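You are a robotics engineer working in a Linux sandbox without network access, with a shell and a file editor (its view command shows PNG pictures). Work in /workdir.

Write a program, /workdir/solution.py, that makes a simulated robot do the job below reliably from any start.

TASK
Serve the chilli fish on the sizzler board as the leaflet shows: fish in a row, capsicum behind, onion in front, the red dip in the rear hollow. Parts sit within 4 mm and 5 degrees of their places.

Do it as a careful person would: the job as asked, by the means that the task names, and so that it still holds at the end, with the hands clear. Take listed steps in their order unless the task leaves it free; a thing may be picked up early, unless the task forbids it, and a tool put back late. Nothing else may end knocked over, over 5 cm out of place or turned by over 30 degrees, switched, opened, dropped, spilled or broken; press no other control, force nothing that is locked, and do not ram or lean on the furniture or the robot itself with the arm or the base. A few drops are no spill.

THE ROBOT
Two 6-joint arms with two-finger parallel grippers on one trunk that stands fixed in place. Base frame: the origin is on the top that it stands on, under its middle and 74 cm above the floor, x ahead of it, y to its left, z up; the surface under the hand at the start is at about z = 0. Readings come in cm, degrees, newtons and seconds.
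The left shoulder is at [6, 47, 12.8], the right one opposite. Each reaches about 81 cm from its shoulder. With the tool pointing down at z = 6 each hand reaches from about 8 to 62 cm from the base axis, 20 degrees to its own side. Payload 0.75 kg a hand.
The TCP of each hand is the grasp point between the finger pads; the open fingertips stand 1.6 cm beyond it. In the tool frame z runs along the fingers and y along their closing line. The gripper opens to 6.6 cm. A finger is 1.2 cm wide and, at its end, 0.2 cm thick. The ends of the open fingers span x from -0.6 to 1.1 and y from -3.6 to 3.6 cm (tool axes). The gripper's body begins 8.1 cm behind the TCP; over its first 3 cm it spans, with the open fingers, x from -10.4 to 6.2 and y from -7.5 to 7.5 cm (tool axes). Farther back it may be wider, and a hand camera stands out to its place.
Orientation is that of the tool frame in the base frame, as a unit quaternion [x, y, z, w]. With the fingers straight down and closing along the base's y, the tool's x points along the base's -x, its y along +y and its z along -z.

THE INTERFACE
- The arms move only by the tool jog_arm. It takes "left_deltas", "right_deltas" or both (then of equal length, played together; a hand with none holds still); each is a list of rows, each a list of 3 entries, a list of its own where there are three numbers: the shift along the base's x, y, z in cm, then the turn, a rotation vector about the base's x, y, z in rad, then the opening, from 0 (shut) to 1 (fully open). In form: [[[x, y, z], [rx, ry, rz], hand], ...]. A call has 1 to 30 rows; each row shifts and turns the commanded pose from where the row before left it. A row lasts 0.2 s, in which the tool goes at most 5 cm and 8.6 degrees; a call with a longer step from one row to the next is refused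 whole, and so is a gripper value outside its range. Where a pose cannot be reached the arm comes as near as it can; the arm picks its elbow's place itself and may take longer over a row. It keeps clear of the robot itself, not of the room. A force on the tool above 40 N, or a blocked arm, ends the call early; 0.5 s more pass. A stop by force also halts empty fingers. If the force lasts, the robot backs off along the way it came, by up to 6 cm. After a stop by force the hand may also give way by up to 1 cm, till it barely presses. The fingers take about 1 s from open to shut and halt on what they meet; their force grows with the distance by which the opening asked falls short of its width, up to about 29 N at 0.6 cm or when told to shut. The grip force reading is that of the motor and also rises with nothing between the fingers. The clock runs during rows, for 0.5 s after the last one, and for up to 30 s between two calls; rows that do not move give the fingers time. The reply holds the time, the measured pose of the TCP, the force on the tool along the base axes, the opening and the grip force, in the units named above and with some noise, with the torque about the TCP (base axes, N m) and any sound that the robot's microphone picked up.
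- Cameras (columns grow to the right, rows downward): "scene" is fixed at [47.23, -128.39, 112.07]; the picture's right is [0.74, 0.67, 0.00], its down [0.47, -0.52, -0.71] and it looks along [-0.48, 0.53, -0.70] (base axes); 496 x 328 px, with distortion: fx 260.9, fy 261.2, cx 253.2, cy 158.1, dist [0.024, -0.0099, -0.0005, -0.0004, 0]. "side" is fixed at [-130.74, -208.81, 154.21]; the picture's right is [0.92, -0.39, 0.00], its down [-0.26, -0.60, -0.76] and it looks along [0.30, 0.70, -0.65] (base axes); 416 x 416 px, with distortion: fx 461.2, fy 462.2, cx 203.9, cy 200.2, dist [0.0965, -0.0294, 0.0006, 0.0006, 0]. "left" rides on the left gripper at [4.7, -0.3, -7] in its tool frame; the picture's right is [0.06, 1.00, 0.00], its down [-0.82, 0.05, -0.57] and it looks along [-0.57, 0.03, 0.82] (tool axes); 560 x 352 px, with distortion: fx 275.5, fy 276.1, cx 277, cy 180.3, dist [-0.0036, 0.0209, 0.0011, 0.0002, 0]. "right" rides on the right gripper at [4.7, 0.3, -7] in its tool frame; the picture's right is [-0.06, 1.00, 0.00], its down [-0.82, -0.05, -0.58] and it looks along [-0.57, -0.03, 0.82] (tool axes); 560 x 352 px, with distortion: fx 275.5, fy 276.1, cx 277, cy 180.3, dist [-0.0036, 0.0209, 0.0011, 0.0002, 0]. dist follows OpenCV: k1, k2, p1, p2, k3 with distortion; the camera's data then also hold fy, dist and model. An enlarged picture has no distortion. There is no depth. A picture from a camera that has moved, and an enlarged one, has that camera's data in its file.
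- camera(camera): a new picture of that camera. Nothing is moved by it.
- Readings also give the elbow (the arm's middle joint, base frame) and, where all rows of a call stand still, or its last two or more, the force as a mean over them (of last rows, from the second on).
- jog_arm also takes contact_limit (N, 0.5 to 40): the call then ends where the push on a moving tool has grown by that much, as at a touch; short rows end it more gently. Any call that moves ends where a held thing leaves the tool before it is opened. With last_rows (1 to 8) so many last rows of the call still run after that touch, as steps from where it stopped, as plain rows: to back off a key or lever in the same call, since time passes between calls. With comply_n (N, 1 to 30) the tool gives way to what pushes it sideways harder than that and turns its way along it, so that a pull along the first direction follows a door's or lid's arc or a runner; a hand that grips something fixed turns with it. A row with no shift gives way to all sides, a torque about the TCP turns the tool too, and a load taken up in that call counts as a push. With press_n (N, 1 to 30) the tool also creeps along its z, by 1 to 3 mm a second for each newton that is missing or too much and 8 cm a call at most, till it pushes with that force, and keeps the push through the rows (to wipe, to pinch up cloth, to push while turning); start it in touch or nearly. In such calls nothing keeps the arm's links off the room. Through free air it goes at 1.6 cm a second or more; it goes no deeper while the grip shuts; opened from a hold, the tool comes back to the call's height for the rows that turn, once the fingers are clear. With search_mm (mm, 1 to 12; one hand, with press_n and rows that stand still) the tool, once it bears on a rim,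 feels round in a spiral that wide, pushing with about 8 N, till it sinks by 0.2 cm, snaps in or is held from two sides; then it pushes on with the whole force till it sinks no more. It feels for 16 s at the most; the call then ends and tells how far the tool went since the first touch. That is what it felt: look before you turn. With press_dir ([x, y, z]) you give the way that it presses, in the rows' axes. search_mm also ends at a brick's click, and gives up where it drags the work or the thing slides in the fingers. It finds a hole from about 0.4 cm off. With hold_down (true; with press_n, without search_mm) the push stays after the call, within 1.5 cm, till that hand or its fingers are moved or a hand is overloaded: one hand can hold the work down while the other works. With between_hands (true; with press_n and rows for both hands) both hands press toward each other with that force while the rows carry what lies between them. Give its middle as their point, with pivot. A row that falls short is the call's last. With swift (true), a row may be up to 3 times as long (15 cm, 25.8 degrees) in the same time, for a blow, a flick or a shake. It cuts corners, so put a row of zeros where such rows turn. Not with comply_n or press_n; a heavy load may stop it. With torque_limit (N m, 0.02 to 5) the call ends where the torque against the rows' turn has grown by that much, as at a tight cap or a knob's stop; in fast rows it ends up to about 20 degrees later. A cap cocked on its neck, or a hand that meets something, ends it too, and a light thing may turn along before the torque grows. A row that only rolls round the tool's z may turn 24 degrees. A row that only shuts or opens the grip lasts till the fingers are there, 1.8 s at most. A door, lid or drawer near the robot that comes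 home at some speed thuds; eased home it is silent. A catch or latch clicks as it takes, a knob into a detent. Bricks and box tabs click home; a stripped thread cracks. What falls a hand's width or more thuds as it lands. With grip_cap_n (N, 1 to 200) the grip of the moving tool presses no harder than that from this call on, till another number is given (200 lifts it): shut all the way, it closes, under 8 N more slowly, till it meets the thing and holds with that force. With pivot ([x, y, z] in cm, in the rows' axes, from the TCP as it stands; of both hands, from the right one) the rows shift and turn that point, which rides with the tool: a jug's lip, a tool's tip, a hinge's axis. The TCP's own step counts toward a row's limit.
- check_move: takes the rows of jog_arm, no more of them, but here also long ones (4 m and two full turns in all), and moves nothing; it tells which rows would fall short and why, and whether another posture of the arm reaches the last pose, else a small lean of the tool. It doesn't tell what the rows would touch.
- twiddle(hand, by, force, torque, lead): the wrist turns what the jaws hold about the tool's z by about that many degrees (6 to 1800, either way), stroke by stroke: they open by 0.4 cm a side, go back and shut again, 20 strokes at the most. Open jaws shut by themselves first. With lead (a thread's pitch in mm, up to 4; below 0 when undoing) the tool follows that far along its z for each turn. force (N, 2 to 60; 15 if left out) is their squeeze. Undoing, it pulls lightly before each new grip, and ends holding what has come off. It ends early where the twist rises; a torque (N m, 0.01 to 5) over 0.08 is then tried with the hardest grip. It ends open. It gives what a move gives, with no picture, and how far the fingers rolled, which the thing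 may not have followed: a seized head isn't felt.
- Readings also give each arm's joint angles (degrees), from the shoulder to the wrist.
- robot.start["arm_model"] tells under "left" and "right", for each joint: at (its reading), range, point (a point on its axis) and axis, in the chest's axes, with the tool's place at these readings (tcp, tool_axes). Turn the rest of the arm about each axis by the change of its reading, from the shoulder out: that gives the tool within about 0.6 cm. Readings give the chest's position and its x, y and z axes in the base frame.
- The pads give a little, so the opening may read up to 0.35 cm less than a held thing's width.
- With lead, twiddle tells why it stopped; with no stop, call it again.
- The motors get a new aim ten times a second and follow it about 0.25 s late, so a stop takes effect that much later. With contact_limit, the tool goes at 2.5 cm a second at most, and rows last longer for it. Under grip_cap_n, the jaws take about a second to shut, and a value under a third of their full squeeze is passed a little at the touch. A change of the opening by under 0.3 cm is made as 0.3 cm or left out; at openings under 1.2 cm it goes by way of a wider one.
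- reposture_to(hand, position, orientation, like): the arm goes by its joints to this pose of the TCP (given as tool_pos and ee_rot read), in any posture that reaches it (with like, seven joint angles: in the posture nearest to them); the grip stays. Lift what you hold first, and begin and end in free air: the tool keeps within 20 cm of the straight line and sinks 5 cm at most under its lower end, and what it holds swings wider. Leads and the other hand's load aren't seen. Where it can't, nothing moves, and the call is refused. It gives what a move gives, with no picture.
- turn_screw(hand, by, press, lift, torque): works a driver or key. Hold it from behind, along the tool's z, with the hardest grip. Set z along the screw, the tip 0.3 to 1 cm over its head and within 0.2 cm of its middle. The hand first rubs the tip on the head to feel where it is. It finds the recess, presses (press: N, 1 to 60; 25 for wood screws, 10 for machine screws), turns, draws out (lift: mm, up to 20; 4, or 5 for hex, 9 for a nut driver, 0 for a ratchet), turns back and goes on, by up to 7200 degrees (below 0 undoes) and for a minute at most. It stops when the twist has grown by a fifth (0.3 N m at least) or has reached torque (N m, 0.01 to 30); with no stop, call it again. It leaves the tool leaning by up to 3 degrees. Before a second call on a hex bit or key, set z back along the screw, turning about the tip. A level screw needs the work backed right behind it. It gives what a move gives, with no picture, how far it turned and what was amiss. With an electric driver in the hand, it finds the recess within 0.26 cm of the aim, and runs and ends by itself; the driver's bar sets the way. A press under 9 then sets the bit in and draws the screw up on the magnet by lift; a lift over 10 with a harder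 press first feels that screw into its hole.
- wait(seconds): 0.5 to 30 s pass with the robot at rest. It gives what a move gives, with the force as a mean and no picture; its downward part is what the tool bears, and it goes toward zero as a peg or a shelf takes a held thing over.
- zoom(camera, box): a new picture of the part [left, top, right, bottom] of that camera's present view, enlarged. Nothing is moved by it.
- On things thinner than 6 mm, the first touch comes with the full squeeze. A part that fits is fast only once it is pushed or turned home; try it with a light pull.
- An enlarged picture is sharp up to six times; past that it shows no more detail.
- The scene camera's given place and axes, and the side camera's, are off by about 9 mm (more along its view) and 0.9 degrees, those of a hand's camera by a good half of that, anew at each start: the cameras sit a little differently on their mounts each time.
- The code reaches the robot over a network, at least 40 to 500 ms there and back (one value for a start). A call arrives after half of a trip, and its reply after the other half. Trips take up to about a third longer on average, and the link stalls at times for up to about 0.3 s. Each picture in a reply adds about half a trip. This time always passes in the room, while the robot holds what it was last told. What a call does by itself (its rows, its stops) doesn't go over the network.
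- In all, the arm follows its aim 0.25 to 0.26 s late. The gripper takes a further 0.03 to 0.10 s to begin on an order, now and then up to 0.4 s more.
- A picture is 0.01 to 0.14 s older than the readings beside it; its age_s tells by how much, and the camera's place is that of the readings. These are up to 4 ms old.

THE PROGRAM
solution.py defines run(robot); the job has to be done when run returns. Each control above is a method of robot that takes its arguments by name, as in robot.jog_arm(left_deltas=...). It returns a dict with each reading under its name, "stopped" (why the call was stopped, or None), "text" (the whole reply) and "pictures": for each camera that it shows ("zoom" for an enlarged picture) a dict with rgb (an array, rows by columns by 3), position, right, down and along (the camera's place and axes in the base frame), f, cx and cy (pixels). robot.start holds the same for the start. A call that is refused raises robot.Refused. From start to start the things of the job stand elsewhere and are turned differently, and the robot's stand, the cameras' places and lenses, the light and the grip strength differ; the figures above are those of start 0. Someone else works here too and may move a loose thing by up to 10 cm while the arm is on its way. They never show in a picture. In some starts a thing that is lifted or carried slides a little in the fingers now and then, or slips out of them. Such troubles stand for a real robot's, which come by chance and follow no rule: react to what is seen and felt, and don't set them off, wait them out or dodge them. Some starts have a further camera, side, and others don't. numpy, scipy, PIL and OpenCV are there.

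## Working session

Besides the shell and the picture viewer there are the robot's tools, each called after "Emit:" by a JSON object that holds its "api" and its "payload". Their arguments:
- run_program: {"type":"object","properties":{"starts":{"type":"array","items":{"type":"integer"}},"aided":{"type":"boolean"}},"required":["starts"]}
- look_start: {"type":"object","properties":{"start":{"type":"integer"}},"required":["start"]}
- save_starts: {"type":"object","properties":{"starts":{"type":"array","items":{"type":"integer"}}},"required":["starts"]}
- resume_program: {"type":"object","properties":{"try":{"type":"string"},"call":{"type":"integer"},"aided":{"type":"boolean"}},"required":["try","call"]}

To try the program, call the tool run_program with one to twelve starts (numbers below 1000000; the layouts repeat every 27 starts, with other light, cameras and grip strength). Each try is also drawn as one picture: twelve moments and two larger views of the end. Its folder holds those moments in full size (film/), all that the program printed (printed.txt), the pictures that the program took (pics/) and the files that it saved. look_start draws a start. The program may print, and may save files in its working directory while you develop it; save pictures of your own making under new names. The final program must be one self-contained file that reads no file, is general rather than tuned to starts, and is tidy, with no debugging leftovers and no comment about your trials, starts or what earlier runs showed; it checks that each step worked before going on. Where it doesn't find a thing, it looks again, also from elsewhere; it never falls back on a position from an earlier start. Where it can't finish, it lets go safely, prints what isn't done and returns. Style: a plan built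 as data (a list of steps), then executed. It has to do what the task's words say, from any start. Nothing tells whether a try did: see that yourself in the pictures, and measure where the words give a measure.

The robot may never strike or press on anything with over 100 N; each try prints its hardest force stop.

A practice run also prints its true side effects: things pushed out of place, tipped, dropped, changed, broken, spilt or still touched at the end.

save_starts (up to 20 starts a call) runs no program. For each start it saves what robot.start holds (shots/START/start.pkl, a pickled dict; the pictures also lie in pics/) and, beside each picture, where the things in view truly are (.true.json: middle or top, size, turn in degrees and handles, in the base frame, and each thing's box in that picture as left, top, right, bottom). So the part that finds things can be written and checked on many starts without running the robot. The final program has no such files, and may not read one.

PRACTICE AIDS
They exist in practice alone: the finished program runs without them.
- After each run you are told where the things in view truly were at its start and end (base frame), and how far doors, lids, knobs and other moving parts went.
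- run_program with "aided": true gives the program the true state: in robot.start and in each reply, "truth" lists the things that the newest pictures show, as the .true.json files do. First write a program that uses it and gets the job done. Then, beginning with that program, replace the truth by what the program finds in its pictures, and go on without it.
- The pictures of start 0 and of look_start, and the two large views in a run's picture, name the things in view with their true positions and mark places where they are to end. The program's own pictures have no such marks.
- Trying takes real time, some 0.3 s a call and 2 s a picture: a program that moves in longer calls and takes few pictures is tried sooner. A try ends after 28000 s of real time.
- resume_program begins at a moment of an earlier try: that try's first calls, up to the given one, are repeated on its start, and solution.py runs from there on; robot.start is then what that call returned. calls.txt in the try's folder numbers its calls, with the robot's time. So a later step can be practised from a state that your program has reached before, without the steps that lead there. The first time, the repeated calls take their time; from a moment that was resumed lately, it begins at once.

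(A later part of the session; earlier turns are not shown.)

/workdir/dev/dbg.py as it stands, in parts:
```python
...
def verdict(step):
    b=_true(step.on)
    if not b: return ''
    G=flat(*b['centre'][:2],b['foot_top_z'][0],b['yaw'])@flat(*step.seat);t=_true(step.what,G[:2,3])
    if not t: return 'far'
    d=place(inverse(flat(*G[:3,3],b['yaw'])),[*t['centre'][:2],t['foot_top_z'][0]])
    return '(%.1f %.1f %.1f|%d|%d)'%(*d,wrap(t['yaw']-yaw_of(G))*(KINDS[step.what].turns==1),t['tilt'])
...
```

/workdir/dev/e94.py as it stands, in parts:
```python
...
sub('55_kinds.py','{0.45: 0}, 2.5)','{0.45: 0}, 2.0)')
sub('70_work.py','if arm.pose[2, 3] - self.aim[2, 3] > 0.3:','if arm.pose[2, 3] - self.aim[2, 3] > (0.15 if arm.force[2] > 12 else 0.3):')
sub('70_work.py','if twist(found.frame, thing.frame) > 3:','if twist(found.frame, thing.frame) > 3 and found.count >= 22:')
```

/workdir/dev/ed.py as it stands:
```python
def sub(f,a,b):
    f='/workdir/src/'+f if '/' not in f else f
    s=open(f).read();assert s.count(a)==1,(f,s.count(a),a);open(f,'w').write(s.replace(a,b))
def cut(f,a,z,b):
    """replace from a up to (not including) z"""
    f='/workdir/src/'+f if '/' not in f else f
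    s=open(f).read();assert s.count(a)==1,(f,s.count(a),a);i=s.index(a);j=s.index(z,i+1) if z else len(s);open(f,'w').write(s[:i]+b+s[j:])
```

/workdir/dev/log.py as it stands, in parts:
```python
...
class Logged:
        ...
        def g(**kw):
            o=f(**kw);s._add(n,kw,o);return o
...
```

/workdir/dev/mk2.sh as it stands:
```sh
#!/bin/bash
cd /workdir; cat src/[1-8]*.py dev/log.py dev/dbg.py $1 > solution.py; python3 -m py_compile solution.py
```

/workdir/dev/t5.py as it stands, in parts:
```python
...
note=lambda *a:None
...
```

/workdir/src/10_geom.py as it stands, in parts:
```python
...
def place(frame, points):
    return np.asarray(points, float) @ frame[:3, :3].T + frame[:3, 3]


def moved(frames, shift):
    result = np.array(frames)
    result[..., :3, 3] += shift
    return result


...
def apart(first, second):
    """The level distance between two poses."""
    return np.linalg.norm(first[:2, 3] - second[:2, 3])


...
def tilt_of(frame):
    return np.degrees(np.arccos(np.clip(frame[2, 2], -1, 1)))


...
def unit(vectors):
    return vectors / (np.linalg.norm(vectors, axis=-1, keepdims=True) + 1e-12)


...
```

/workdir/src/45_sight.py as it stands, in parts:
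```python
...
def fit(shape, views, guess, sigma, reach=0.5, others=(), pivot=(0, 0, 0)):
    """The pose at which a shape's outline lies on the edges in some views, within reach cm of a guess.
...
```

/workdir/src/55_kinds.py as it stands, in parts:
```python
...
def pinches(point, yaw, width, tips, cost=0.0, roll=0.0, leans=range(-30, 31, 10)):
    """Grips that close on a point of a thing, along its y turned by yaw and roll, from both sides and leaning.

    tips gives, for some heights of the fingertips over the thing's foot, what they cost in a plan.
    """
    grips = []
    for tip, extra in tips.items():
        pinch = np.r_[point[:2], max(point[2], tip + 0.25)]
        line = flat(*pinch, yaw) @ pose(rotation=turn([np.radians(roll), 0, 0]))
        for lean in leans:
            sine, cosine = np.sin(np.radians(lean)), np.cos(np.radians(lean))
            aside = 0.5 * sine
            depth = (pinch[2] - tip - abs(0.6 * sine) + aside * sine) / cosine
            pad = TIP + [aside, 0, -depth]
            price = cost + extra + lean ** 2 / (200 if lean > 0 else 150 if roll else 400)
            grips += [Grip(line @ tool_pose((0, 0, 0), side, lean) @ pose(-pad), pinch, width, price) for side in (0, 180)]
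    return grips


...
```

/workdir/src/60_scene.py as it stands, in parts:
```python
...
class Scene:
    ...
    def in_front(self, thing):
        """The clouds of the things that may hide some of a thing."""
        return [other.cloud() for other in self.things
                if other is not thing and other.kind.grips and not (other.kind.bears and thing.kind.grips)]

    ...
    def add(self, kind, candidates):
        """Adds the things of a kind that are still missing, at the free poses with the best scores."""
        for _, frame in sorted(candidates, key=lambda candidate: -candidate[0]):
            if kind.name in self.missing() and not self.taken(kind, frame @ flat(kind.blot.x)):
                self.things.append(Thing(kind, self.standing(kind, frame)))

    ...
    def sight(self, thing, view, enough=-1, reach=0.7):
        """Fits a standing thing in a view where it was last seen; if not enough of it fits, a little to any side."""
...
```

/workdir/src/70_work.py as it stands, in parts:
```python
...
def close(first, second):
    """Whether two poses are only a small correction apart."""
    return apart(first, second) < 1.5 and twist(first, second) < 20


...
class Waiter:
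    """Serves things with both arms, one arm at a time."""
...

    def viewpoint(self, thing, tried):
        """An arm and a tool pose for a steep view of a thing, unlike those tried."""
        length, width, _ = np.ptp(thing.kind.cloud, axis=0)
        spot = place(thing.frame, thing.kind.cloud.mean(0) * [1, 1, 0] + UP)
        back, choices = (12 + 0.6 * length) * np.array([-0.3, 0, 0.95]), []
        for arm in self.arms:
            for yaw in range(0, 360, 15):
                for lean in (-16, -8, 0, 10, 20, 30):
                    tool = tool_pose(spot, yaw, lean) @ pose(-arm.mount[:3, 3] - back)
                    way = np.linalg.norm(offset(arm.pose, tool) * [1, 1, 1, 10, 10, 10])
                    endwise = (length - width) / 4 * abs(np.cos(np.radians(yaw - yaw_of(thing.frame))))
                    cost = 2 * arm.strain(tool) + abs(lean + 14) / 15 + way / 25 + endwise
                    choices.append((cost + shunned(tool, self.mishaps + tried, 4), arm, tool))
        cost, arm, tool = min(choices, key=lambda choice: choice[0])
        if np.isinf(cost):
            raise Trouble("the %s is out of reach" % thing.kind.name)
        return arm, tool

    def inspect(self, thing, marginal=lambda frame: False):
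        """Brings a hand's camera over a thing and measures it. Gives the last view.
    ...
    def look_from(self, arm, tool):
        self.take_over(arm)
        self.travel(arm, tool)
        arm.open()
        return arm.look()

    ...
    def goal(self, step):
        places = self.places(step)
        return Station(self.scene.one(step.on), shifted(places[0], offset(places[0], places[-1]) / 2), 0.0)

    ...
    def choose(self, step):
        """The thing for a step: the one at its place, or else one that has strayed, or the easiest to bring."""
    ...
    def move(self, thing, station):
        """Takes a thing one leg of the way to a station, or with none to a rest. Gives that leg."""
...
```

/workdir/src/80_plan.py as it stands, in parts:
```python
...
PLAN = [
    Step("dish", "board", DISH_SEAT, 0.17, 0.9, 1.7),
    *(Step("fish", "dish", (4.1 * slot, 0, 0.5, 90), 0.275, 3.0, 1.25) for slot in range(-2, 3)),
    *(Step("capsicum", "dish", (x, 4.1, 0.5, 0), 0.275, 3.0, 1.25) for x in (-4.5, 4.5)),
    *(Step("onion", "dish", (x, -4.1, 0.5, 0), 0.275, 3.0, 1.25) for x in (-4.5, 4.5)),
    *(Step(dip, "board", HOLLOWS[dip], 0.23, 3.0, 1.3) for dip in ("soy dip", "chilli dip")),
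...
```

```bash
cd /workdir; cat dev/t2.py; python3 dev/t2.py "soy dip chilli dip" | tail -60; grep -n -A22 "CHECK chilli dip 0" runs/027_1081/notes.txt | cut -c1-220 | head -70
```

```text
import glob,re,sys
for f in sorted(glob.glob('runs/02[2347]_*/notes.txt')):
    L=open(f).read().split('\n')
    for i,l in enumerate(L):
        m=re.match(r'CHECK (soy dip|chilli dip|lime) ([1-9]) ([\d.]+) \S+ t=\d+ ?(.*)',l)
        if not m or float(m[3])>2 or m[1] not in sys.argv[1]: continue
        j=max(k for k in range(i) if L[k].startswith('LEG'));B=L[j:i]
        s=[k for k,x in enumerate(B) if x.startswith('  set')]
        if not s: continue
        lift=min(k for k,x in enumerate(B) if 'feel' in x)
        al=[re.match(r'\s+align board (\S+) (\d+) (\S+) \[\s*(\S+)\s+(\S+)',x) for x in B[lift:s[0]]];al=[a for a in al if a]
        st=re.findall(r'-?[\d.]+',B[s[0]])
        print(f[5:-10].ljust(14),m[1][:2],B[0].split()[1][0],re.search(r'lean (\S+)',B[0])[1].rjust(3),'err',m[3],m[4].ljust(22),' '.join('%s/%2s/%s(%5s %5s)'%a.groups() for a in al),'set',*st[:3],'F',st[8])
023_start76    so l  20 err 0.15 (-0.1 -0.2 0.0|0|0)    0.99/25/0.15(-0.02  0.03) 0.99/24/0.16( 0.02 -0.01) 1.00/20/0.16(-0.03    0.) set -0.16 -0.08 -0.09 F 2.5
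023_start76    ch l  29 err 0.15 (0.2 0.1 0.0|0|0)      0.98/29/0.07( 0.11  0.08) 0.98/29/0.08(   0. -0.01) 0.98/29/0.08(   0.  0.04) set -0.04 0.07 -0.27 F 0.7
023_start79    so l   0 err 0.14 (0.1 -0.0 0.0|0|0)     0.98/41/0.19(-0.02 -0.08) 0.98/40/0.19(-0.01 -0.01) 0.99/39/0.20(  -0.  0.01) set -0.16 0.04 -0.38 F 4.9
023_start79    ch l  10 err 0.12 (0.0 0.1 0.0|0|0)      0.95/54/0.05(-0.04 -0.06) 0.97/55/0.05(-0.01    0.) 0.97/48/0.06(  -0.  0.01) set -0.06 -0.02 -0.1 F 1.
023_start80    so l  10 err 0.06 (0.0 0.1 0.0|0|0)      0.95/58/0.08(-0.04 -0.25) 0.95/62/0.08(-0.03 -0.18) 0.94/38/0.09(-0.05 -0.13) set -0.01 0.01 -0.11 F 0.3
023_start80    ch l  20 err 0.14 (0.1 0.2 0.0|0|0)      0.98/38/0.06( 0.26  0.05) 1.02/34/0.05(  -0. -0.02) 0.97/37/0.06(  -0.  0.01) set -0.04 0.09 -0.2 F -0.1
024_start100   so l  29 err 0.09 (0.1 -0.1 0.0|0|0)     0.89/18/0.09( 0.09 -0.02) 0.89/18/0.15( 0.01  0.01) 0.80/18/0.15(  -0. -0.01) set -0.01 -0.02 0.03 F 5.1
024_start100   ch r   0 err 0.14 (0.1 0.1 0.0|0|0)      0.95/67/0.17( 0.08 -0.12) 0.92/70/0.16(-0.01  0.02) 0.95/68/0.16(   0. -0.01) set -0.03 -0.04 -0.09 F 3.2
024_start101   so l  29 err 0.11 (0.1 0.0 0.0|0|0)      0.98/52/0.08(-0.07 -0.19) 0.98/50/0.08( 0.02 -0.13) 0.99/50/0.12(-0.02 -0.01) set -0.11 0.01 -0.08 F 4.1
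024_start101   ch r   0 err 0.15 (-0.1 0.1 0.0|0|0)     0.98/24/0.12(  0.2  0.02) 0.95/23/0.11(   0. -0.02) 0.64/13/0.14( 0.05 -0.01) set -0.06 -0.02 -0.1 F 5.
024_start104   so l  29 err 0.16 (0.1 0.2 0.0|0|0)      0.70/17/0.30(  -0. -0.02) 0.78/16/0.14( 0.15  0.01) 0.75/15/0.15(   0.  0.01) set 0.02 0.09 -0.15 F 0.8
024_start104   ch r   0 err 0.11 (0.1 0.0 0.0|0|0)      0.98/25/0.11( 0.07 -0.03) 0.97/24/0.11( 0.03 -0.02) 0.60/12/0.14(   0.   -0.) set 0.11 0.05 -0.17 F 5.6
024_start83    so l  20 err 0.13 (0.1 -0.3 0.0|0|0)     0.99/23/0.16(-0.15  0.06) 0.99/23/0.16( 0.01  0.03) 0.99/21/0.16(-0.01 -0.04) set -0.13 0.02 -0.16 F 6.
024_start83    ch l  29 err 0.06 (-0.0 -0.1 0.0|0|0)    0.97/34/0.08( 0.07  0.11) 0.97/28/0.07(-0.01  0.01) 0.98/31/0.08( 0.01    0.) set -0.1 -0.13 -0.16 F 1.3
024_start84    so l  20 err 0.16 (0.2 0.1 0.0|0|0)      0.98/64/0.08( 0.09 -0.17) 0.98/64/0.08( 0.08 -0.07) 0.94/64/0.09( 0.04 -0.05) set -0.03 0.08 -0.11 F 6.5
024_start84    ch l  29 err 0.09 (0.1 0.1 0.0|0|0)      0.98/35/0.08( 0.32 -0.11) 0.97/28/0.07(-0.01   -0.) 0.98/28/0.07( 0.01  0.04) set -0.32 0.18 -0.24 F 8.8
024_start86    so l  20 err 0.15 (-0.1 0.3 0.0|0|0)     0.98/67/0.08( 0.07 -0.17) 0.98/65/0.08( 0.05 -0.15) 0.97/62/0.09( 0.01   -0.) set -0.05 -0.01 -0.04 F 0.1
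024_start86    ch l  29 err 0.15 (-0.1 0.2 0.0|0|0)     0.98/35/0.07( 0.17  0.15) 0.98/29/0.07(-0.02  0.02) 0.98/32/0.08( 0.01 -0.01) set -0.04 0.02 -0.08 F 3.2
024_start87    so r   0 err 0.16 (-0.1 0.1 0.0|0|0)     0.69/14/0.08( 0.09   0.1) 0.64/15/0.09( 0.02 -0.03) 0.40/ 9/0.13(-0.01    0.) set -0. -0.06 -0.12 F 1.1
024_start87    ch r   0 err 0.16 (0.3 -0.0 0.0|0|0)     0.95/61/0.03( 0.24 -0.32) 0.96/61/0.03( 0.19 -0.23) 0.98/34/0.04( 0.11 -0.24) set 0.01 -0. -0.04 F 0.7
024_start90    so l  29 err 0.17 (-0.0 0.3 0.0|0|0)     0.99/22/0.14( 0.11 -0.03) 0.98/23/0.14(-0.01 -0.02) 0.97/21/0.15( 0.02  0.02) set -0.05 -0.04 -0.18 F -0.4
024_start90    ch r   0 err 0.14 (0.2 0.2 0.0|0|0)      0.90/76/0.05( 0.02 -0.05) 0.88/77/0.04(-0.02 -0.01) 0.94/73/0.04( 0.04 -0.01) set 0.05 0.11 -0.13 F 0.8
024_start92    so l  20 err 0.10 (0.1 0.1 0.0|0|0)      0.95/61/0.08(  0.2 -0.23) 0.98/60/0.08( 0.19 -0.14) 0.89/52/0.16( 0.14 -0.15) set -0.08 -0.01 0.02 F 4.7
024_start92    ch l  29 err 0.03 (0.1 -0.0 0.0|0|0)     0.63/12/0.08( 0.58 -0.06) 0.20/ 4/0.07(-0.01  0.01) 0.81/17/0.08(-0.02 -0.03) set 0.12 -0.01 -0.14 F 4.7
024_start93    so l  20 err 0.18 (0.1 -0.2 0.0|0|0)     0.98/67/0.07( 0.18  -0.1) 0.98/66/0.07( 0.08 -0.05) 0.94/65/0.09( 0.01  0.02) set -0.02 0.05 -0.13 F 1.
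024_start93    ch l  29 err 0.10 (0.1 -0.1 0.0|0|0)     0.98/32/0.07(  0.2  0.13) 0.98/29/0.07( 0.01 -0.01) 0.98/35/0.07(  -0. -0.03) set -0. -0. 0. F 1.2
024_start96    so l  10 err 0.10 (0.0 0.0 0.0|0|0)      0.98/70/0.08(-0.01 -0.14) 0.96/70/0.08(-0.06  -0.1) 0.93/68/0.08( 0.03  0.01) set 0.07 -0.07 -0.14 F 1.
024_start96    ch l  20 err 0.17 (-0.1 0.0 0.0|0|0)     0.96/47/0.06( 0.13  0.19) 0.97/46/0.06(   0.  0.02) 0.96/42/0.06(  -0. -0.02) set 0.05 -0.01 -0.12 F 4.6
024_start98    so l  20 err 0.14 (-0.1 0.0 0.0|0|0)     0.98/64/0.08( 0.05 -0.23) 0.98/64/0.08( 0.03 -0.19) 0.97/64/0.08( 0.01  -0.2) set 0.03 -0.06 -0.07 F -0.9
024_start98    ch l  29 err 0.15 (-0.1 0.2 0.0|0|0)     0.98/33/0.07( 0.03  0.03) 0.98/29/0.07(-0.01  0.01) 0.98/29/0.07(  -0.   -0.) set -0.01 -0.12 -0.12 F 1.8
027_start1080  so l  10 err 0.06                        0.95/40/0.17( 0.17  0.01) 0.95/42/0.17( 0.02  0.01) 0.95/40/0.18(-0.03    0.) set 0.16 0. -0.12 F 0.6
027_start1080  ch l  20 err 0.17                        0.97/45/0.06( 0.24  0.09) 0.97/44/0.06(-0.04 -0.02) 0.96/42/0.06( 0.03  0.02) set -0.08 -0. -0.14 F -0.1
027_start1081  so l  29 err 0.14                        0.98/49/0.09( 0.18  0.02) 0.98/47/0.09(-0.03 -0.02) 0.97/51/0.10(-0.01 -0.03) set 0.1 0.03 -0.03 F 4.5
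027_start1081  ch r   0 err 0.11                        0.99/54/0.05( 0.14  0.07) 0.97/46/0.06(   0. -0.01) 0.98/44/0.07(-0.03  0.01) set 0.03 -0.14 -0.05 F 4.5
027_start1084  so l  29 err 0.13                        0.94/24/0.08( 0.07 -0.06) 0.95/22/0.14(   0. -0.05) 1.00/22/0.14(  -0.  0.03) set 0.06 -0.1 -0. F 1.7
027_start1084  ch r   0 err 0.17                        0.93/93/0.03( 0.19 -0.12) 0.93/94/0.03( 0.01  0.02) 0.94/91/0.03(-0.01 -0.01) set 0.17 0.01 0.02 F 4.5
027_start1087  so r   0 err 0.11                        0.91/22/0.30(-0.11    0.) 0.92/23/0.10( 0.01  0.03) 0.80/16/0.09(-0.01 -0.02) set 0.02 0.02 -0.03 F 1.1
027_start1087  ch r   0 err 0.08                        0.44/ 9/0.30(-0.05    0.) 0.39/ 8/0.30(-0.06    0.) 0.43/ 9/0.13(-0.07 -0.06) set 0.06 -0.11 -0.1 F 0.2
027_start1088  so r   0 err 0.11                        0.69/15/0.30(-0.08    0.) 0.69/15/0.30( 0.02   -0.) 0.55/13/0.30( 0.03   -0.) set 0.04 0.1 0.17 F -0.5
027_start1088  ch r   0 err 1.32                        0.92/19/0.11( 0.21 -0.06) 0.91/19/0.11( 0.01 -0.01) 0.82/19/0.14(-0.05 -0.87) set 0.05 -0.2 -0.42 F 6.1
027_start1088  ch r   0 err 0.54                         set 0.08 -0.13 -0.43 F 8.4
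027_start1088  ch r   0 err 1.22                        0.38/ 8/0.30(-0.19  0.01) 0.38/ 8/0.30(-0.16  0.01) 0.62/14/0.13(-0.23 -0.66) set 0.06 0.01 -0.02 F 0.4
027_start1088  ch r   0 err 0.37                         set 0.1 -0.18 -0.17 F 3.8
027_start1088  ch r   0 err 0.24                        0.34/ 8/0.30(-0.03    0.) 0.34/ 9/0.30(-0.04    0.) 0.38/10/0.15(-0.03   0.1) set -0.05 -0.1 -0.23 F 4.2
027_start1088  ch r   0 err 1.16                        0.77/18/0.13(-0.31 -0.67) 0.64/14/0.13(-0.04 -0.35) 0.54/11/0.14(-0.03 -0.03) set 0.04 0.01 -0.06 F 0.5
027_start1088  ch r   0 err 0.01                        0.98/22/0.11( 0.25 -0.08) 0.92/20/0.11(-0.03  0.03) 0.55/11/0.14( 0.06 -0.04) set -0.02 0.06 -0.11 F 5.6
027_start1089  so l  29 err 0.06                        0.99/36/0.07(  -0. -0.05) 0.97/36/0.07( 0.02  0.03) 1.00/32/0.08(-0.02 -0.01) set -0.01 -0.02 0.06 F 2.5
027_start1089  ch r   0 err 0.09                        0.94/81/0.04( 0.06 -0.08) 0.97/90/0.03( 0.03  0.02) 0.96/93/0.03(-0.03 -0.05) set 0.05 0.04 -0.14 F 0.7
027_start1090  so l  10 err 0.06                        0.96/49/0.16( 0.15 -0.17) 0.98/49/0.16(-0.01  0.03) 0.98/31/0.18(-0.01   -0.) set 0. -0.02 -0.05 F 3.7
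027_start1090  ch l  20 err 0.15                        0.99/42/0.06( 0.17 -0.02) 0.97/41/0.06(-0.02   -0.) 0.97/42/0.06(   0. -0.01) set 0.16 -0. -0.21 F 0.5
027_start1093  so r   0 err 0.22                        0.95/24/0.30( 0.01    0.) 0.96/24/0.30(  -0.   -0.) 0.91/21/0.10( 0.01 -0.05) set 0.05 0.03 -0.18 F 0.6
027_start1093  ch r   0 err 0.13                        0.81/17/0.13( 0.05 -0.09) 0.74/15/0.15(-0.03 -0.02) 0.47/10/0.14( 0.04 -0.16) set 0.04 0.02 -0.17 F 0.4
027_start1094  so l  20 err 0.07                        0.98/69/0.08(-0.07 -0.11) 0.98/69/0.08(-0.07 -0.01) 0.97/69/0.09( 0.01    0.) set 0.03 -0.06 0.02 F 0.8
027_start1094  ch l  29 err 0.12                        0.98/43/0.07( 0.27  0.16) 0.98/43/0.06( 0.01  0.02) 0.97/42/0.07(-0.03   -0.) set -0.05 0.1 -0.17 F 3.5
027_start1096  so l  29 err 0.19                        0.97/57/0.08( 0.05  -0.1) 0.98/57/0.08( 0.02  -0.1) 0.98/51/0.09(   0.  0.01) set 0. 0.01 -0.14 F 3.8
027_start1096  ch r   0 err 0.11                        0.96/46/0.17( 0.16  0.04) 0.94/46/0.17( 0.15  0.05) 0.99/40/0.14( 0.12 -0.05) set -0.06 0.09 -0.03 F 0.4
027_start1098  so l  20 err 0.10                        0.98/64/0.08(-0.03 -0.23) 0.98/63/0.08(-0.05 -0.15) 0.98/64/0.08(-0.07 -0.14) set 0.08 0.05 0.06 F -0.5
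027_start1098  ch l  29 err 0.15                        0.98/30/0.07( 0.29  0.05) 0.97/22/0.07(-0.03   -0.) 0.98/27/0.07( 0.03   -0.) set -0.01 -0.04 -0.1 F 4.4
027_start1100  so l  29 err 0.11                        0.98/49/0.08( 0.02  0.17) 0.98/59/0.08(  -0. -0.11) 0.98/60/0.09(-0.02 -0.01) set -0.02 0.09 0.02 F 3.8
027_start1100  ch r   0 err 0.15                        0.97/21/0.11(-0.01 -0.05) 0.94/20/0.11( 0.04  0.04) 0.55/12/0.14(  -0. -0.01) set 0.03 -0.02 -0.01 F 6.2grep: runs/027_1081/notes.txt: No such file or directory
```

```bash
cd /workdir; cat src/20_arm.py; cat dev/lib.py; nproc
```

```text
# ------------------------------------------------------------------ the arms

JOINTS = [0, 1, 3, 4, 5, 6]
FULL_GAP = 6.6
FULL_SPAN = 59.3
FULL_TURN = 75.3
FULL_PITCH = 119.0
STILL = [[0, 0, 0], [0, 0, 0]]


class Trouble(Exception):
    """A step did not work; the message says why."""


def camera_pose(picture):
    axes = np.transpose([picture["right"], picture["down"], picture["along"]])
    return pose(picture["position"], Rotation.from_matrix(axes).as_matrix())


class Arm:
    """One arm. Its pose follows from the readings, the calibrated joint bias and the drift seen on the spot."""

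    def __init__(self, robot, side):
        self.robot, self.side = robot, side
        self.sign = 1 if side == "left" else -1
        model = robot.start["arm_model"][side]
        chest = np.array(robot.start["chest position"], float)
        self.rest = np.radians(model["at"])[JOINTS]
        self.range = np.radians(model["range"])[JOINTS]
        self.points = np.array(model["point"])[JOINTS] + chest
        self.axes = unit(np.array(model["axis"], float)[JOINTS])
        self.tool = pose(model["tcp"] + chest, Rotation.from_matrix(np.transpose(model["tool_axes"])).as_matrix())
        self.shoulder = self.points[1]
        self.upper, self.fore, self.hand = np.linalg.norm(
            np.diff([*self.points[[1, 2, 4]], self.tool[:3, 3]], axis=0), axis=1)
        self.bias = np.zeros(6)
        self.drift = np.eye(4)
        self.slack = np.zeros(6)
        self.grip = 1.0
        self.read(robot.start)
        self.given_mount = inverse(self.pose) @ camera_pose(robot.start["pictures"][side])
        self.mount = self.given_mount

    def forward(self, q):
        """The tool's pose, and a point and the axis of each joint."""
        frame, points, axes = np.eye(4), [], []
        for point, axis, angle in zip(self.points, self.axes, q - self.rest):
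            points.append(frame[:3, :3] @ point + frame[:3, 3])
            axes.append(frame[:3, :3] @ axis)
            rotation = turn(axis * angle)
            frame = frame @ pose(point - rotation @ point, rotation)
        return frame @ self.tool, np.array(points), np.array(axes)

    def solve(self, goal, q):
        """Joint angles for a pose, and whether they reach it within the joints' limits."""
        q = np.array(q, float)
        for _ in range(40):
            frame, points, axes = self.forward(q)
            error = offset(frame, goal) * [1, 1, 1, 20, 20, 20]
            if np.abs(error).max() < 1e-3:
                break
            jacobian = np.vstack([np.cross(axes, frame[:3, 3] - points).T, 20 * axes.T])
            step = np.linalg.solve(jacobian.T @ jacobian + 0.05 * np.eye(6), jacobian.T @ error)
            q += step * min(1, 0.3 / np.abs(step).max())
        return q, np.minimum(q - self.range[:, 0], self.range[:, 1] - q).min() > 0.01 and np.abs(error).max() < 0.03

    def behind(self, tools, distance):
        """The point that lies so far up the hand, seen from the shoulder."""
        return tools[..., :3, 3] - distance * tools[..., :3, 2] - self.shoulder

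    def wrist(self, tools):
        """For poses: how far the wrist is from the shoulder, and by how many degrees it is bent and rolled."""
        wrist = self.behind(tools, self.hand)
        span = np.linalg.norm(wrist, axis=-1, keepdims=True)
        bend = np.arccos(np.clip((span ** 2 + self.fore ** 2 - self.upper ** 2) / (2 * span * self.fore), -1, 1))
        slope = np.arcsin(wrist[..., 2:] / span) - bend
        forearm = np.concatenate([unit(wrist[..., :2]) * np.cos(slope), np.sin(slope)], -1)
        x, y, z = np.moveaxis((forearm[..., None] * tools[..., :3, :3]).sum(-2), -1, 0)
        return span[..., 0], np.degrees(np.arccos(np.clip(z, -1, 1))), np.degrees(np.arctan2(-y, -x))

    def overturn(self, tools):
        """By how many degrees poses would turn the shoulder too far inward."""
        return -self.sign * self.bearing(tools, self.hand) - np.degrees(self.bias[0]) - FULL_TURN

    def strain(self, tools):
        """How near poses are to the edge of the reach: 0 well inside, 1 at the edge, infinite beyond."""
        span, pitch, roll = self.wrist(tools)
        near = 15.9 + 2.7 * np.minimum(1, 2 * np.abs(np.sin(np.radians(roll))))
        body = np.linalg.norm(self.behind(tools, 9)[..., :2], axis=-1)
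        worst = 1 + np.max([(span - FULL_SPAN) / 5, (pitch - FULL_PITCH) / 14, (20 - pitch) / 15,
                            (np.abs(roll) - 160) / 20, (near - body) / 3, self.overturn(tools) / 8], axis=0)
        return np.where(worst > 1, np.inf, np.maximum(worst, 0) ** 2)

    def drawn_in(self, tool):
        """A pose moved toward the shoulder, away from it or round it till the arm reaches it. A load shortens it."""
        back = self.sign * np.radians(max(self.overturn(tool), 0)) * np.cross(UP, self.behind(tool, self.hand))
        steps = np.arange(-400, 201) / 20
        tools = moved([tool] * len(steps), back + steps[:, None] * unit(self.behind(tool, 9) * [1, 1, 0]))
        span, pitch, _ = self.wrist(tools)
        body = np.linalg.norm(self.behind(tools, 9)[:, :2], axis=1)
        excess = [10 * (span + (self.grip == 0) - FULL_SPAN), 10 * (18.6 - body), 1.5 * (pitch - FULL_PITCH - 2)]
        return tools[(np.maximum(excess, 0).sum(0) + np.abs(steps)).argmin()]

    def bearing(self, tools, distance=0):
        x, y, _ = np.moveaxis(self.behind(tools, distance), -1, 0)
        return np.degrees(np.arctan2(y, x))

    def way(self, goal, step):
        """Poses along the straight way to a pose, turning the way round that the wrist can."""
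        ends = self.pose, goal
        rough = [self.bearing(tool, self.hand) + self.wrist(tool)[2] for tool in ends]
        yaws = [yaw + wrap(yaw_of(tool @ pose(rotation=DOWN)) - yaw) for tool, yaw in zip(ends, rough)]
        leans = [rotvec_of(inverse(tool_pose(UP, yaw)) @ tool) for tool, yaw in zip(ends, yaws)]
        rolls = [yaw - self.bearing(tool) for tool, yaw in zip(ends, yaws)]
        spots = [tool[:3, 3] for tool in ends]
        angle = abs(yaws[1] - yaws[0]) + np.degrees(np.linalg.norm(leans[1] - leans[0]))
        count = int(np.ceil(max(np.linalg.norm(spots[1] - spots[0]) / step, angle / min(6.0, 3 * step), 1)))
        tools = []
        for share in np.arange(count + 1) / count:
            spot, roll, lean = (a + share * (b - a) for a, b in (spots, rolls, leans))
            tools.append(tool_pose(spot, roll + self.bearing(pose(spot))) @ pose(rotation=turn(lean)))
        return tools

    def read(self, reply):
        side = self.side
        read = pose(reply[side + "_tool_pos"], Rotation.from_quat(reply[side + "_ee_rot"]).as_matrix())
        self.reading = self.solve(read, np.radians(reply[side + "_joint angles"])[JOINTS])[0]
        self.gap = reply[side + "_finger_gap"]
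        self.force = np.array(reply[side + "_contact_force"])
        self.reply = reply

    @property
    def pose(self):
        return self.drift @ self.forward(self.reading + self.bias)[0]

    def send(self, rows, **options):
        reply = self.robot.jog_arm(**{self.side + "_deltas": rows}, **options)
        self.read(reply)
        return reply["stopped"]

    def dead_band(self, q):
        """By how much the command leads each joint in the middle of its dead band, and half that band's width."""
        reach = np.hypot(*(self.forward(q)[1][4] - self.shoulder)[:2])
        return (np.radians([0, -0.1 - 0.025 * reach, -0.45, 0, 0, 0]),
                np.radians([0.09, 0.18 + 0.02 * reach, 0.31, 0.03, 0.06, 0.07]))

    def follow(self, tools, rest=1):
        """Passes through poses, leading each joint by its friction, then stands still for some rows."""
        before, slack, run, rows = self.reading, self.slack, np.zeros(6), []
        sag, band = self.dead_band(before)
        aim = self.forward(before + sag + slack * band)[0]
        for tool in tools:
            q, reached = self.solve(inverse(self.drift) @ tool, before + self.bias)
            if not reached:
                raise Trouble("a pose is out of the %s arm's reach" % self.side)
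            q -= self.bias
            push = np.clip((q - before) / np.radians(0.08), -1, 1)
            slack = slack + np.abs(push) * (np.sign(push) - slack)
            run = np.where(run * push > -1e-9, run, 0) + q - before
            sag, band = self.dead_band(q)
            step = offset(aim, self.forward(q + sag + slack * band)[0])
            pieces = int(max(np.linalg.norm(step[:3]) / 4.8, np.linalg.norm(step[3:]) / 0.145)) + 1
            rows += [[list(step[:3] / pieces), list(step[3:] / pieces), self.grip]] * pieces
            aim, before = shifted(aim, step), q
        rows += [STILL + [self.grip]] * rest
        for first in range(0, len(rows), 30):
            stopped = self.send(rows[first:first + 30])
            if stopped:
                self.slack = np.ones(6) * [0, 1, 1, 0, 0, 0]
                raise Trouble("the %s arm was stopped (%s)" % (self.side, stopped))
        excess = self.reading - before
        run = np.degrees(run + excess)
        self.slack = np.where((run * slack > 0.15) | (np.abs(run) > 1), np.sign(run), np.clip(slack - excess / band, -1, 1))

    def eased(self, goal):
        """A goal without a last small lift, which the shoulder's friction would spoil."""
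        rise = goal[2, 3] - self.pose[2, 3]
        return moved(goal, -rise * UP) if 0 < rise < 0.3 else goal

    def miss(self, goal):
        return np.abs(offset(self.pose, self.eased(goal)) * [1, 1, 1, 6, 6, 6]).max()

    def go(self, goal, step=3.0, within=1.0, tries=3, press=np.inf):
        """Moves straight to a pose, by step cm a row, and tries again till it is within so many cm or presses down."""
        for _ in range(tries):
            self.follow(self.way(self.eased(goal), step)[1:], 1 if within > 0.3 else 4)
            if self.miss(goal) < within or self.force[2] > press:
                break
        if self.miss(goal) > within + 1.2:
            raise Trouble("the %s hand does not get where it should" % self.side)

    def glide(self, goal, step):
        """Moves straight toward a pose, as far as the arm reaches."""
        self.follow([self.drawn_in(tool) for tool in self.way(goal, step)[1:]])

    def set_gap(self, gap, **options):
        self.grip = float(np.clip(gap / FULL_GAP, 0, 1))
        self.send([STILL + [self.grip]] * 3, **options)

    def open(self):
        if self.grip < 1:
            self.set_gap(FULL_GAP)

    def look(self):
        return View(self.robot.camera(camera=self.side)["pictures"][self.side], self)


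import glob,pickle,json,sys,time
for f in sorted(glob.glob('/workdir/src/[1-8]*.py')): exec(compile(open(f).read(),f,'exec'))
np.set_printoptions(precision=2,suppress=True,linewidth=170)
from an import load
class Fake:
    def __init__(s,start): s.start=start
def rgb(p): return dict(p,rgb=cv2.imread(p['file'])[...,::-1].copy())
def mkview(e,arms,h=None):
    h=h or e['kw']['camera'];a=arms[h];a.read(e.get('state',e['out']));P=e['out']['pictures'];v=View(rgb(P.get('zoom') or P[h]),a);v.file=(P.get('zoom') or P[h])['file'];v.tag=e['tag'];return v
def mkarms(log):
    r=Fake(log[0]['out']);return {h:Arm(r,h) for h in('left','right')}
def img(v,gamma=.8): return (255*(np.clip(v.pixels[...,::-1],0,255)/255)**gamma).astype(np.uint8).copy()
def grid(ims,cols,out='pics/m.png',sc=1):
    h=max(i.shape[0] for i in ims);w=max(i.shape[1] for i in ims);M=np.zeros(((len(ims)+cols-1)//cols*h,cols*w,3),np.uint8)
    for k,i in enumerate(ims): M[k//cols*h:k//cols*h+i.shape[0],k%cols*w:k%cols*w+i.shape[1]]=i if i.ndim==3 else i[...,None]
    cv2.imwrite(out,cv2.resize(M,None,fx=sc,fy=sc,interpolation=cv2.INTER_AREA))
def dots(im,uv,c=(0,255,0),k=1):
    for p in uv:
        if abs(p).max()<5000: cv2.circle(im,(int(round((p[0]+.5)*k-.5)),int(round((p[1]+.5)*k-.5))),1 if k>1 else 0,c,-1)
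def recal(run):
    """arms calibrated offline + all views (cached calibration)"""
    import os
    log=load(run);arms=mkarms(log)
    E=[e for e in log[1:] if e['call'] in('camera','zoom') and e['kw']['camera'] in arms]
    V=[mkview(e,arms) for e in E]
    f=run+'/cal.pkl'
    if not os.path.exists(f):
        C=[v for v in V if v.tag in('survey','calib',None)]
        for a in arms.values(): calibrate_mount(a,[v for v in C if v.arm is a][:6])
        for v in C: v.update()
        b,sc=Overhead(C,'wood',2).find(36.6,22,range(-120,-59,3),1)[0]
        b,sh=calibrate_joints(C,b)
        pickle.dump(({h:(a.mount,a.bias) for h,a in arms.items()},b),open(f,'wb'))
    c,b=pickle.load(open(f,'rb'))
    for h,a in arms.items(): a.mount,a.bias=c[h]
    for v,e in zip(V,E): v.update();v.e=e
    return log,arms,V,b
def topview(v,frame,hx,hy,z,s=30,gamma=.7):
    x,y=np.meshgrid(np.arange(-hx,hx,1/s),-np.arange(-hy,hy,1/s))
    P=place(frame,np.stack([x,y,0*x+z],-1));uv=v.project(P).astype(np.float32)
    return cv2.remap(img(v,gamma),uv[...,0],uv[...,1],cv2.INTER_CUBIC)
def tpose(t,foot=False): return flat(*t['centre'][:2],t['foot_top_z'][0] if foot else t['centre'][2],t['yaw'])
def plot(x,Y,w=1300,h=230,lim=None):
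    Y=np.array(Y,float).reshape(len(x),-1);im=np.full((h,w,3),255,np.uint8);lo,hi=lim or (Y.min()-1e-3,Y.max()+1e-3);x=np.array(x,float)
    X=40+(x-x.min())/(np.ptp(x)+1e-9)*(w-50);f=lambda y:h-15-(y-lo)/(hi-lo)*(h-25)
    st=10**np.floor(np.log10((hi-lo)/2.5));st*=1 if (hi-lo)/st<12 else 2
    for t in np.arange(np.ceil(lo/st),hi/st)*st: cv2.line(im,(40,int(f(t))),(w,int(f(t))),(220,220,220));cv2.putText(im,'%g'%round(t,3),(0,int(f(t))+4),0,.35,(0,0,0))
    for t in np.linspace(x.min(),x.max(),12): cv2.putText(im,'%.4g'%t,(int(30+(t-x.min())/(np.ptp(x)+1e-9)*(w-50)),h-2),0,.35,(0,0,0))
    for y,c in zip(Y.T,[(0,0,255),(0,150,0),(255,0,0),(0,150,200),(200,0,200),(0,0,0)]):
        for a,b in zip(X,f(y)): cv2.circle(im,(int(a),int(np.clip(b,-5,h+5))),2,c,-1)
    return im
2
```

```bash
cd /workdir; cat > dev/e99.py <<'E'
from ed import *
sub('70_work.py','''    def viewpoint(self, thing, tried):
        """An arm and a tool pose for a steep view of a thing, unlike those tried."""''','''    def viewpoint(self, thing, tried, leans=(-16, -8, 0, 10, 20, 30)):
        """An arm and a tool pose for as steep a view of a thing as some leans allow, unlike those tried."""''')
sub('70_work.py','''                for lean in (-16, -8, 0, 10, 20, 30):
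''','''                for lean in leans:
''')
E
python3 dev/e99.py 2>&1 || (cd /workdir; PYTHONPATH=dev python3 dev/e99.py)
cat > dev/x13.py <<'E'
PLAN[:]=[s for s in PLAN if 'dip' in s.what]
_serve=Waiter.serve
DONE=set()
def _sv(s,step):
    if step in DONE: return _serve(s,step)
    DONE.add(step)
    thing=s.choose(step);rng=np.random.default_rng(int(abs(thing.frame[0,3])*1000))
    for n,mag in enumerate((0,.42,0,.36,.48,0,.40)):
        s.inspect(thing)
        a=rng.uniform(0,6.3);g=s.goal(step);g=g._replace(frame=moved(g.frame,mag*np.array([np.cos(a),np.sin(a),0])))
        for _ in range(3):
            leg=s.move(thing,g)
            if close(leg.end.frame,g.frame): break
            s.inspect(thing)
        s.inspect(thing)
        note('SAMPLE',step.what,mag,'top err %.2f'%apart(thing.frame,s.goal(step).frame),verdict(step))
        for lean in (20,30,40):
            tried=[]
            for _ in range(2):
                try: arm,tool=s.viewpoint(thing,tried,(lean,))
                except Trouble: note('  no view',lean);break
                tried.append(tool);v=s.look_from(arm,tool);k=thing.kind
                f0=s.scene.sight(thing,v,.68)
                r=fit(k.shape,[v],f0.frame,(.4,.4,.3,.15,.15,.001),.4,s.scene.in_front(thing),k.middle)
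                note('  SLANT',step.what,lean,len(arm.robot.log)-1,'ob %d'%np.degrees(np.arccos(unit(v.eye-place(r.frame,k.middle))[2])),'%.2f %.2f %d'%(f0.share,r.share,r.count),'tilt %.1f'%tilt_of(r.frame),verdict(step))
    _serve(s,step)
Waiter.serve=_sv
E
dev/mk2.sh dev/x13.py; grep -n "def shunned" -A8 src/65_route.py; cat src/65_route.py | head -100
```

```text
45:def shunned(tools, mishaps, spread=1):
46-    """A cost on tool poses near those at which something went wrong."""
47-    cost = np.zeros(tools.shape[:-2])
48-    for mishap in mishaps:
49-        distance = np.linalg.norm(tools[..., :3, 3] - mishap[:3, 3], axis=-1)
50-        twist = np.linalg.norm(tools[..., :3, :3] - mishap[:3, :3], axis=(-2, -1))
51-        cost += 2.5 * np.exp(-((distance / 0.7) ** 2 + (twist / 0.4) ** 2) / spread ** 2)
52-    return cost
53-
# ------------------------------------------------------------------ choosing grips and ways

# A place for a thing: its pose on the bearer that it is measured against, and what using it costs in a plan.
Station = collections.namedtuple("Station", "bearer frame cost")
Leg = collections.namedtuple("Leg", "arm grip start end cost")

LEG_COST = 5.0
BOARD_RESTS = [(9.2, -7.7), (9.6, 8.2)]
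TRAY_RESTS = [(x, y) for x in (-7.5, 0, 7.5) for y in (-10, -3.5, 3.5, 10)]


def rests(scene, thing, relief):
    """Free, level places on the board and the trays where a thing can wait for another grip."""
    spots = [(bearer, spot) for bearer in scene.all("board") for spot in BOARD_RESTS]
    spots += [(bearer, spot) for bearer in scene.all("tray") for spot in TRAY_RESTS]
    inside = np.vstack([thing.kind.cloud * share for share in (1.1, 0.7, 0.4)])
    floors, stations = Relief([bearer.levels() for bearer in scene.bearers(thing.kind)]), []
    for bearer, spot in spots:
        for yaw in range(0, 360, 30):
            frame = bearer.frame @ flat(*spot, 0, yaw)
            frame[2, 3] = floors.top(frame[:3, 3])
            footprint = place(frame, inside)
            even = relief.top(footprint, 0.35).max() - floors.top(place(frame, inside * 0.6)).min() < 0.05
            if even and frame[2, 3] in (np.float32(0.4), 2.0):
                stations.append(Station(bearer, frame, 0.0))
    return stations


def room_costs(kind, frames, grips, relief):
    """For grips on a thing at some poses, the index of the most room that the hand finds; len(ROOMS) for none."""
    rooms = np.full(len(grips), len(ROOMS))
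    for index in reversed(range(len(ROOMS))):
        chosen = np.flatnonzero(rooms == index + 1)
        points = kind.hands[index][grips[chosen]] @ frames[chosen, :3, :3].transpose(0, 2, 1) + frames[chosen, None, :3, 3]
        clear = (points[..., 2] + kind.brush > relief.top(points, ROOMS[index].keep) + 0.12).all(1)
        rooms[chosen[clear]] = index
    return rooms


def room_for(kind, frame, grip, relief):
    index = room_costs(kind, frame[None], np.array([[other is grip for other in kind.grips].index(True)]), relief)[0]
    return ROOMS[index] if index < len(ROOMS) else None


def shunned(tools, mishaps, spread=1):
    """A cost on tool poses near those at which something went wrong."""
    cost = np.zeros(tools.shape[:-2])
    for mishap in mishaps:
        distance = np.linalg.norm(tools[..., :3, 3] - mishap[:3, 3], axis=-1)
        twist = np.linalg.norm(tools[..., :3, :3] - mishap[:3, :3], axis=(-2, -1))
        cost += 2.5 * np.exp(-((distance / 0.7) ** 2 + (twist / 0.4) ** 2) / spread ** 2)
    return cost


def first_leg(scene, arms, thing, goal, mishaps):
    """The first pick and put of the cheapest route that takes a thing to a station, by way of rests if need be.

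    Without a goal the route ends at any rest. A tumbled thing is rolled over at one, best on a free part of a tray.
    """
    kind, relief = thing.kind, scene.relief(thing)
    turns = [flat(yaw=yaw) for yaw in np.arange(kind.turns) * 360 / kind.turns]
    between = rests(scene, thing, relief)
    if isinstance(kind, Tumbled):
        rolls = [(kind.righted(80), 0.0), (kind.righted(66), 1.5)]
        ends = [Station(rest.bearer, rest.frame @ roll, cost + 6 * (relief.top(rest.frame[:3, 3], 4.0) > 0.5))
                for roll, cost in rolls for rest in between]
    else:
        ends = [goal._replace(frame=goal.frame @ spin) for spin in turns] if goal else between
    stations = [Station(None, thing.frame @ spin, np.inf) for spin in turns] + ends + between
    starts, goals = slice(0, len(turns)), slice(len(turns), len(turns) + len(ends))
    frames = np.array([station.frame for station in stations])
    tools = frames[:, None] @ np.array([grip.tool for grip in kind.grips])
    costs = np.array([2 * np.maximum(arm.strain(tools), arm.strain(moved(tools, 5 * UP))) for arm in arms])
    where, which = np.nonzero(np.isfinite(costs).any(0))
    rooms = np.concatenate([room_costs(kind, frames[where[first:first + 500]], which[first:first + 500], relief)
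                            for first in range(0, len(where) + 1, 500)])
    costs[:, where, which] += np.array([room.cost for room in ROOMS] + [np.inf])[rooms]
    costs += shunned(tools, mishaps) + [grip.cost / 2 + LEG_COST / 2 for grip in kind.grips]
    extra = np.array([station.cost for station in stations])
    to_go = np.full(len(stations), np.inf)
    for _ in range(4):
        to_go[goals] = 0
        onward = costs + (to_go + extra)[:, None]
        to_go = (costs + onward.min(1, keepdims=True)).min((0, 2))
    total = costs[:, starts] + onward.min(1, keepdims=True)
    arm, start, grip = np.unravel_index(total.argmin(), total.shape)
    return Leg(arms[arm], kind.grips[grip], frames[start], stations[onward[arm, :, grip].argmin()], total.min())
```

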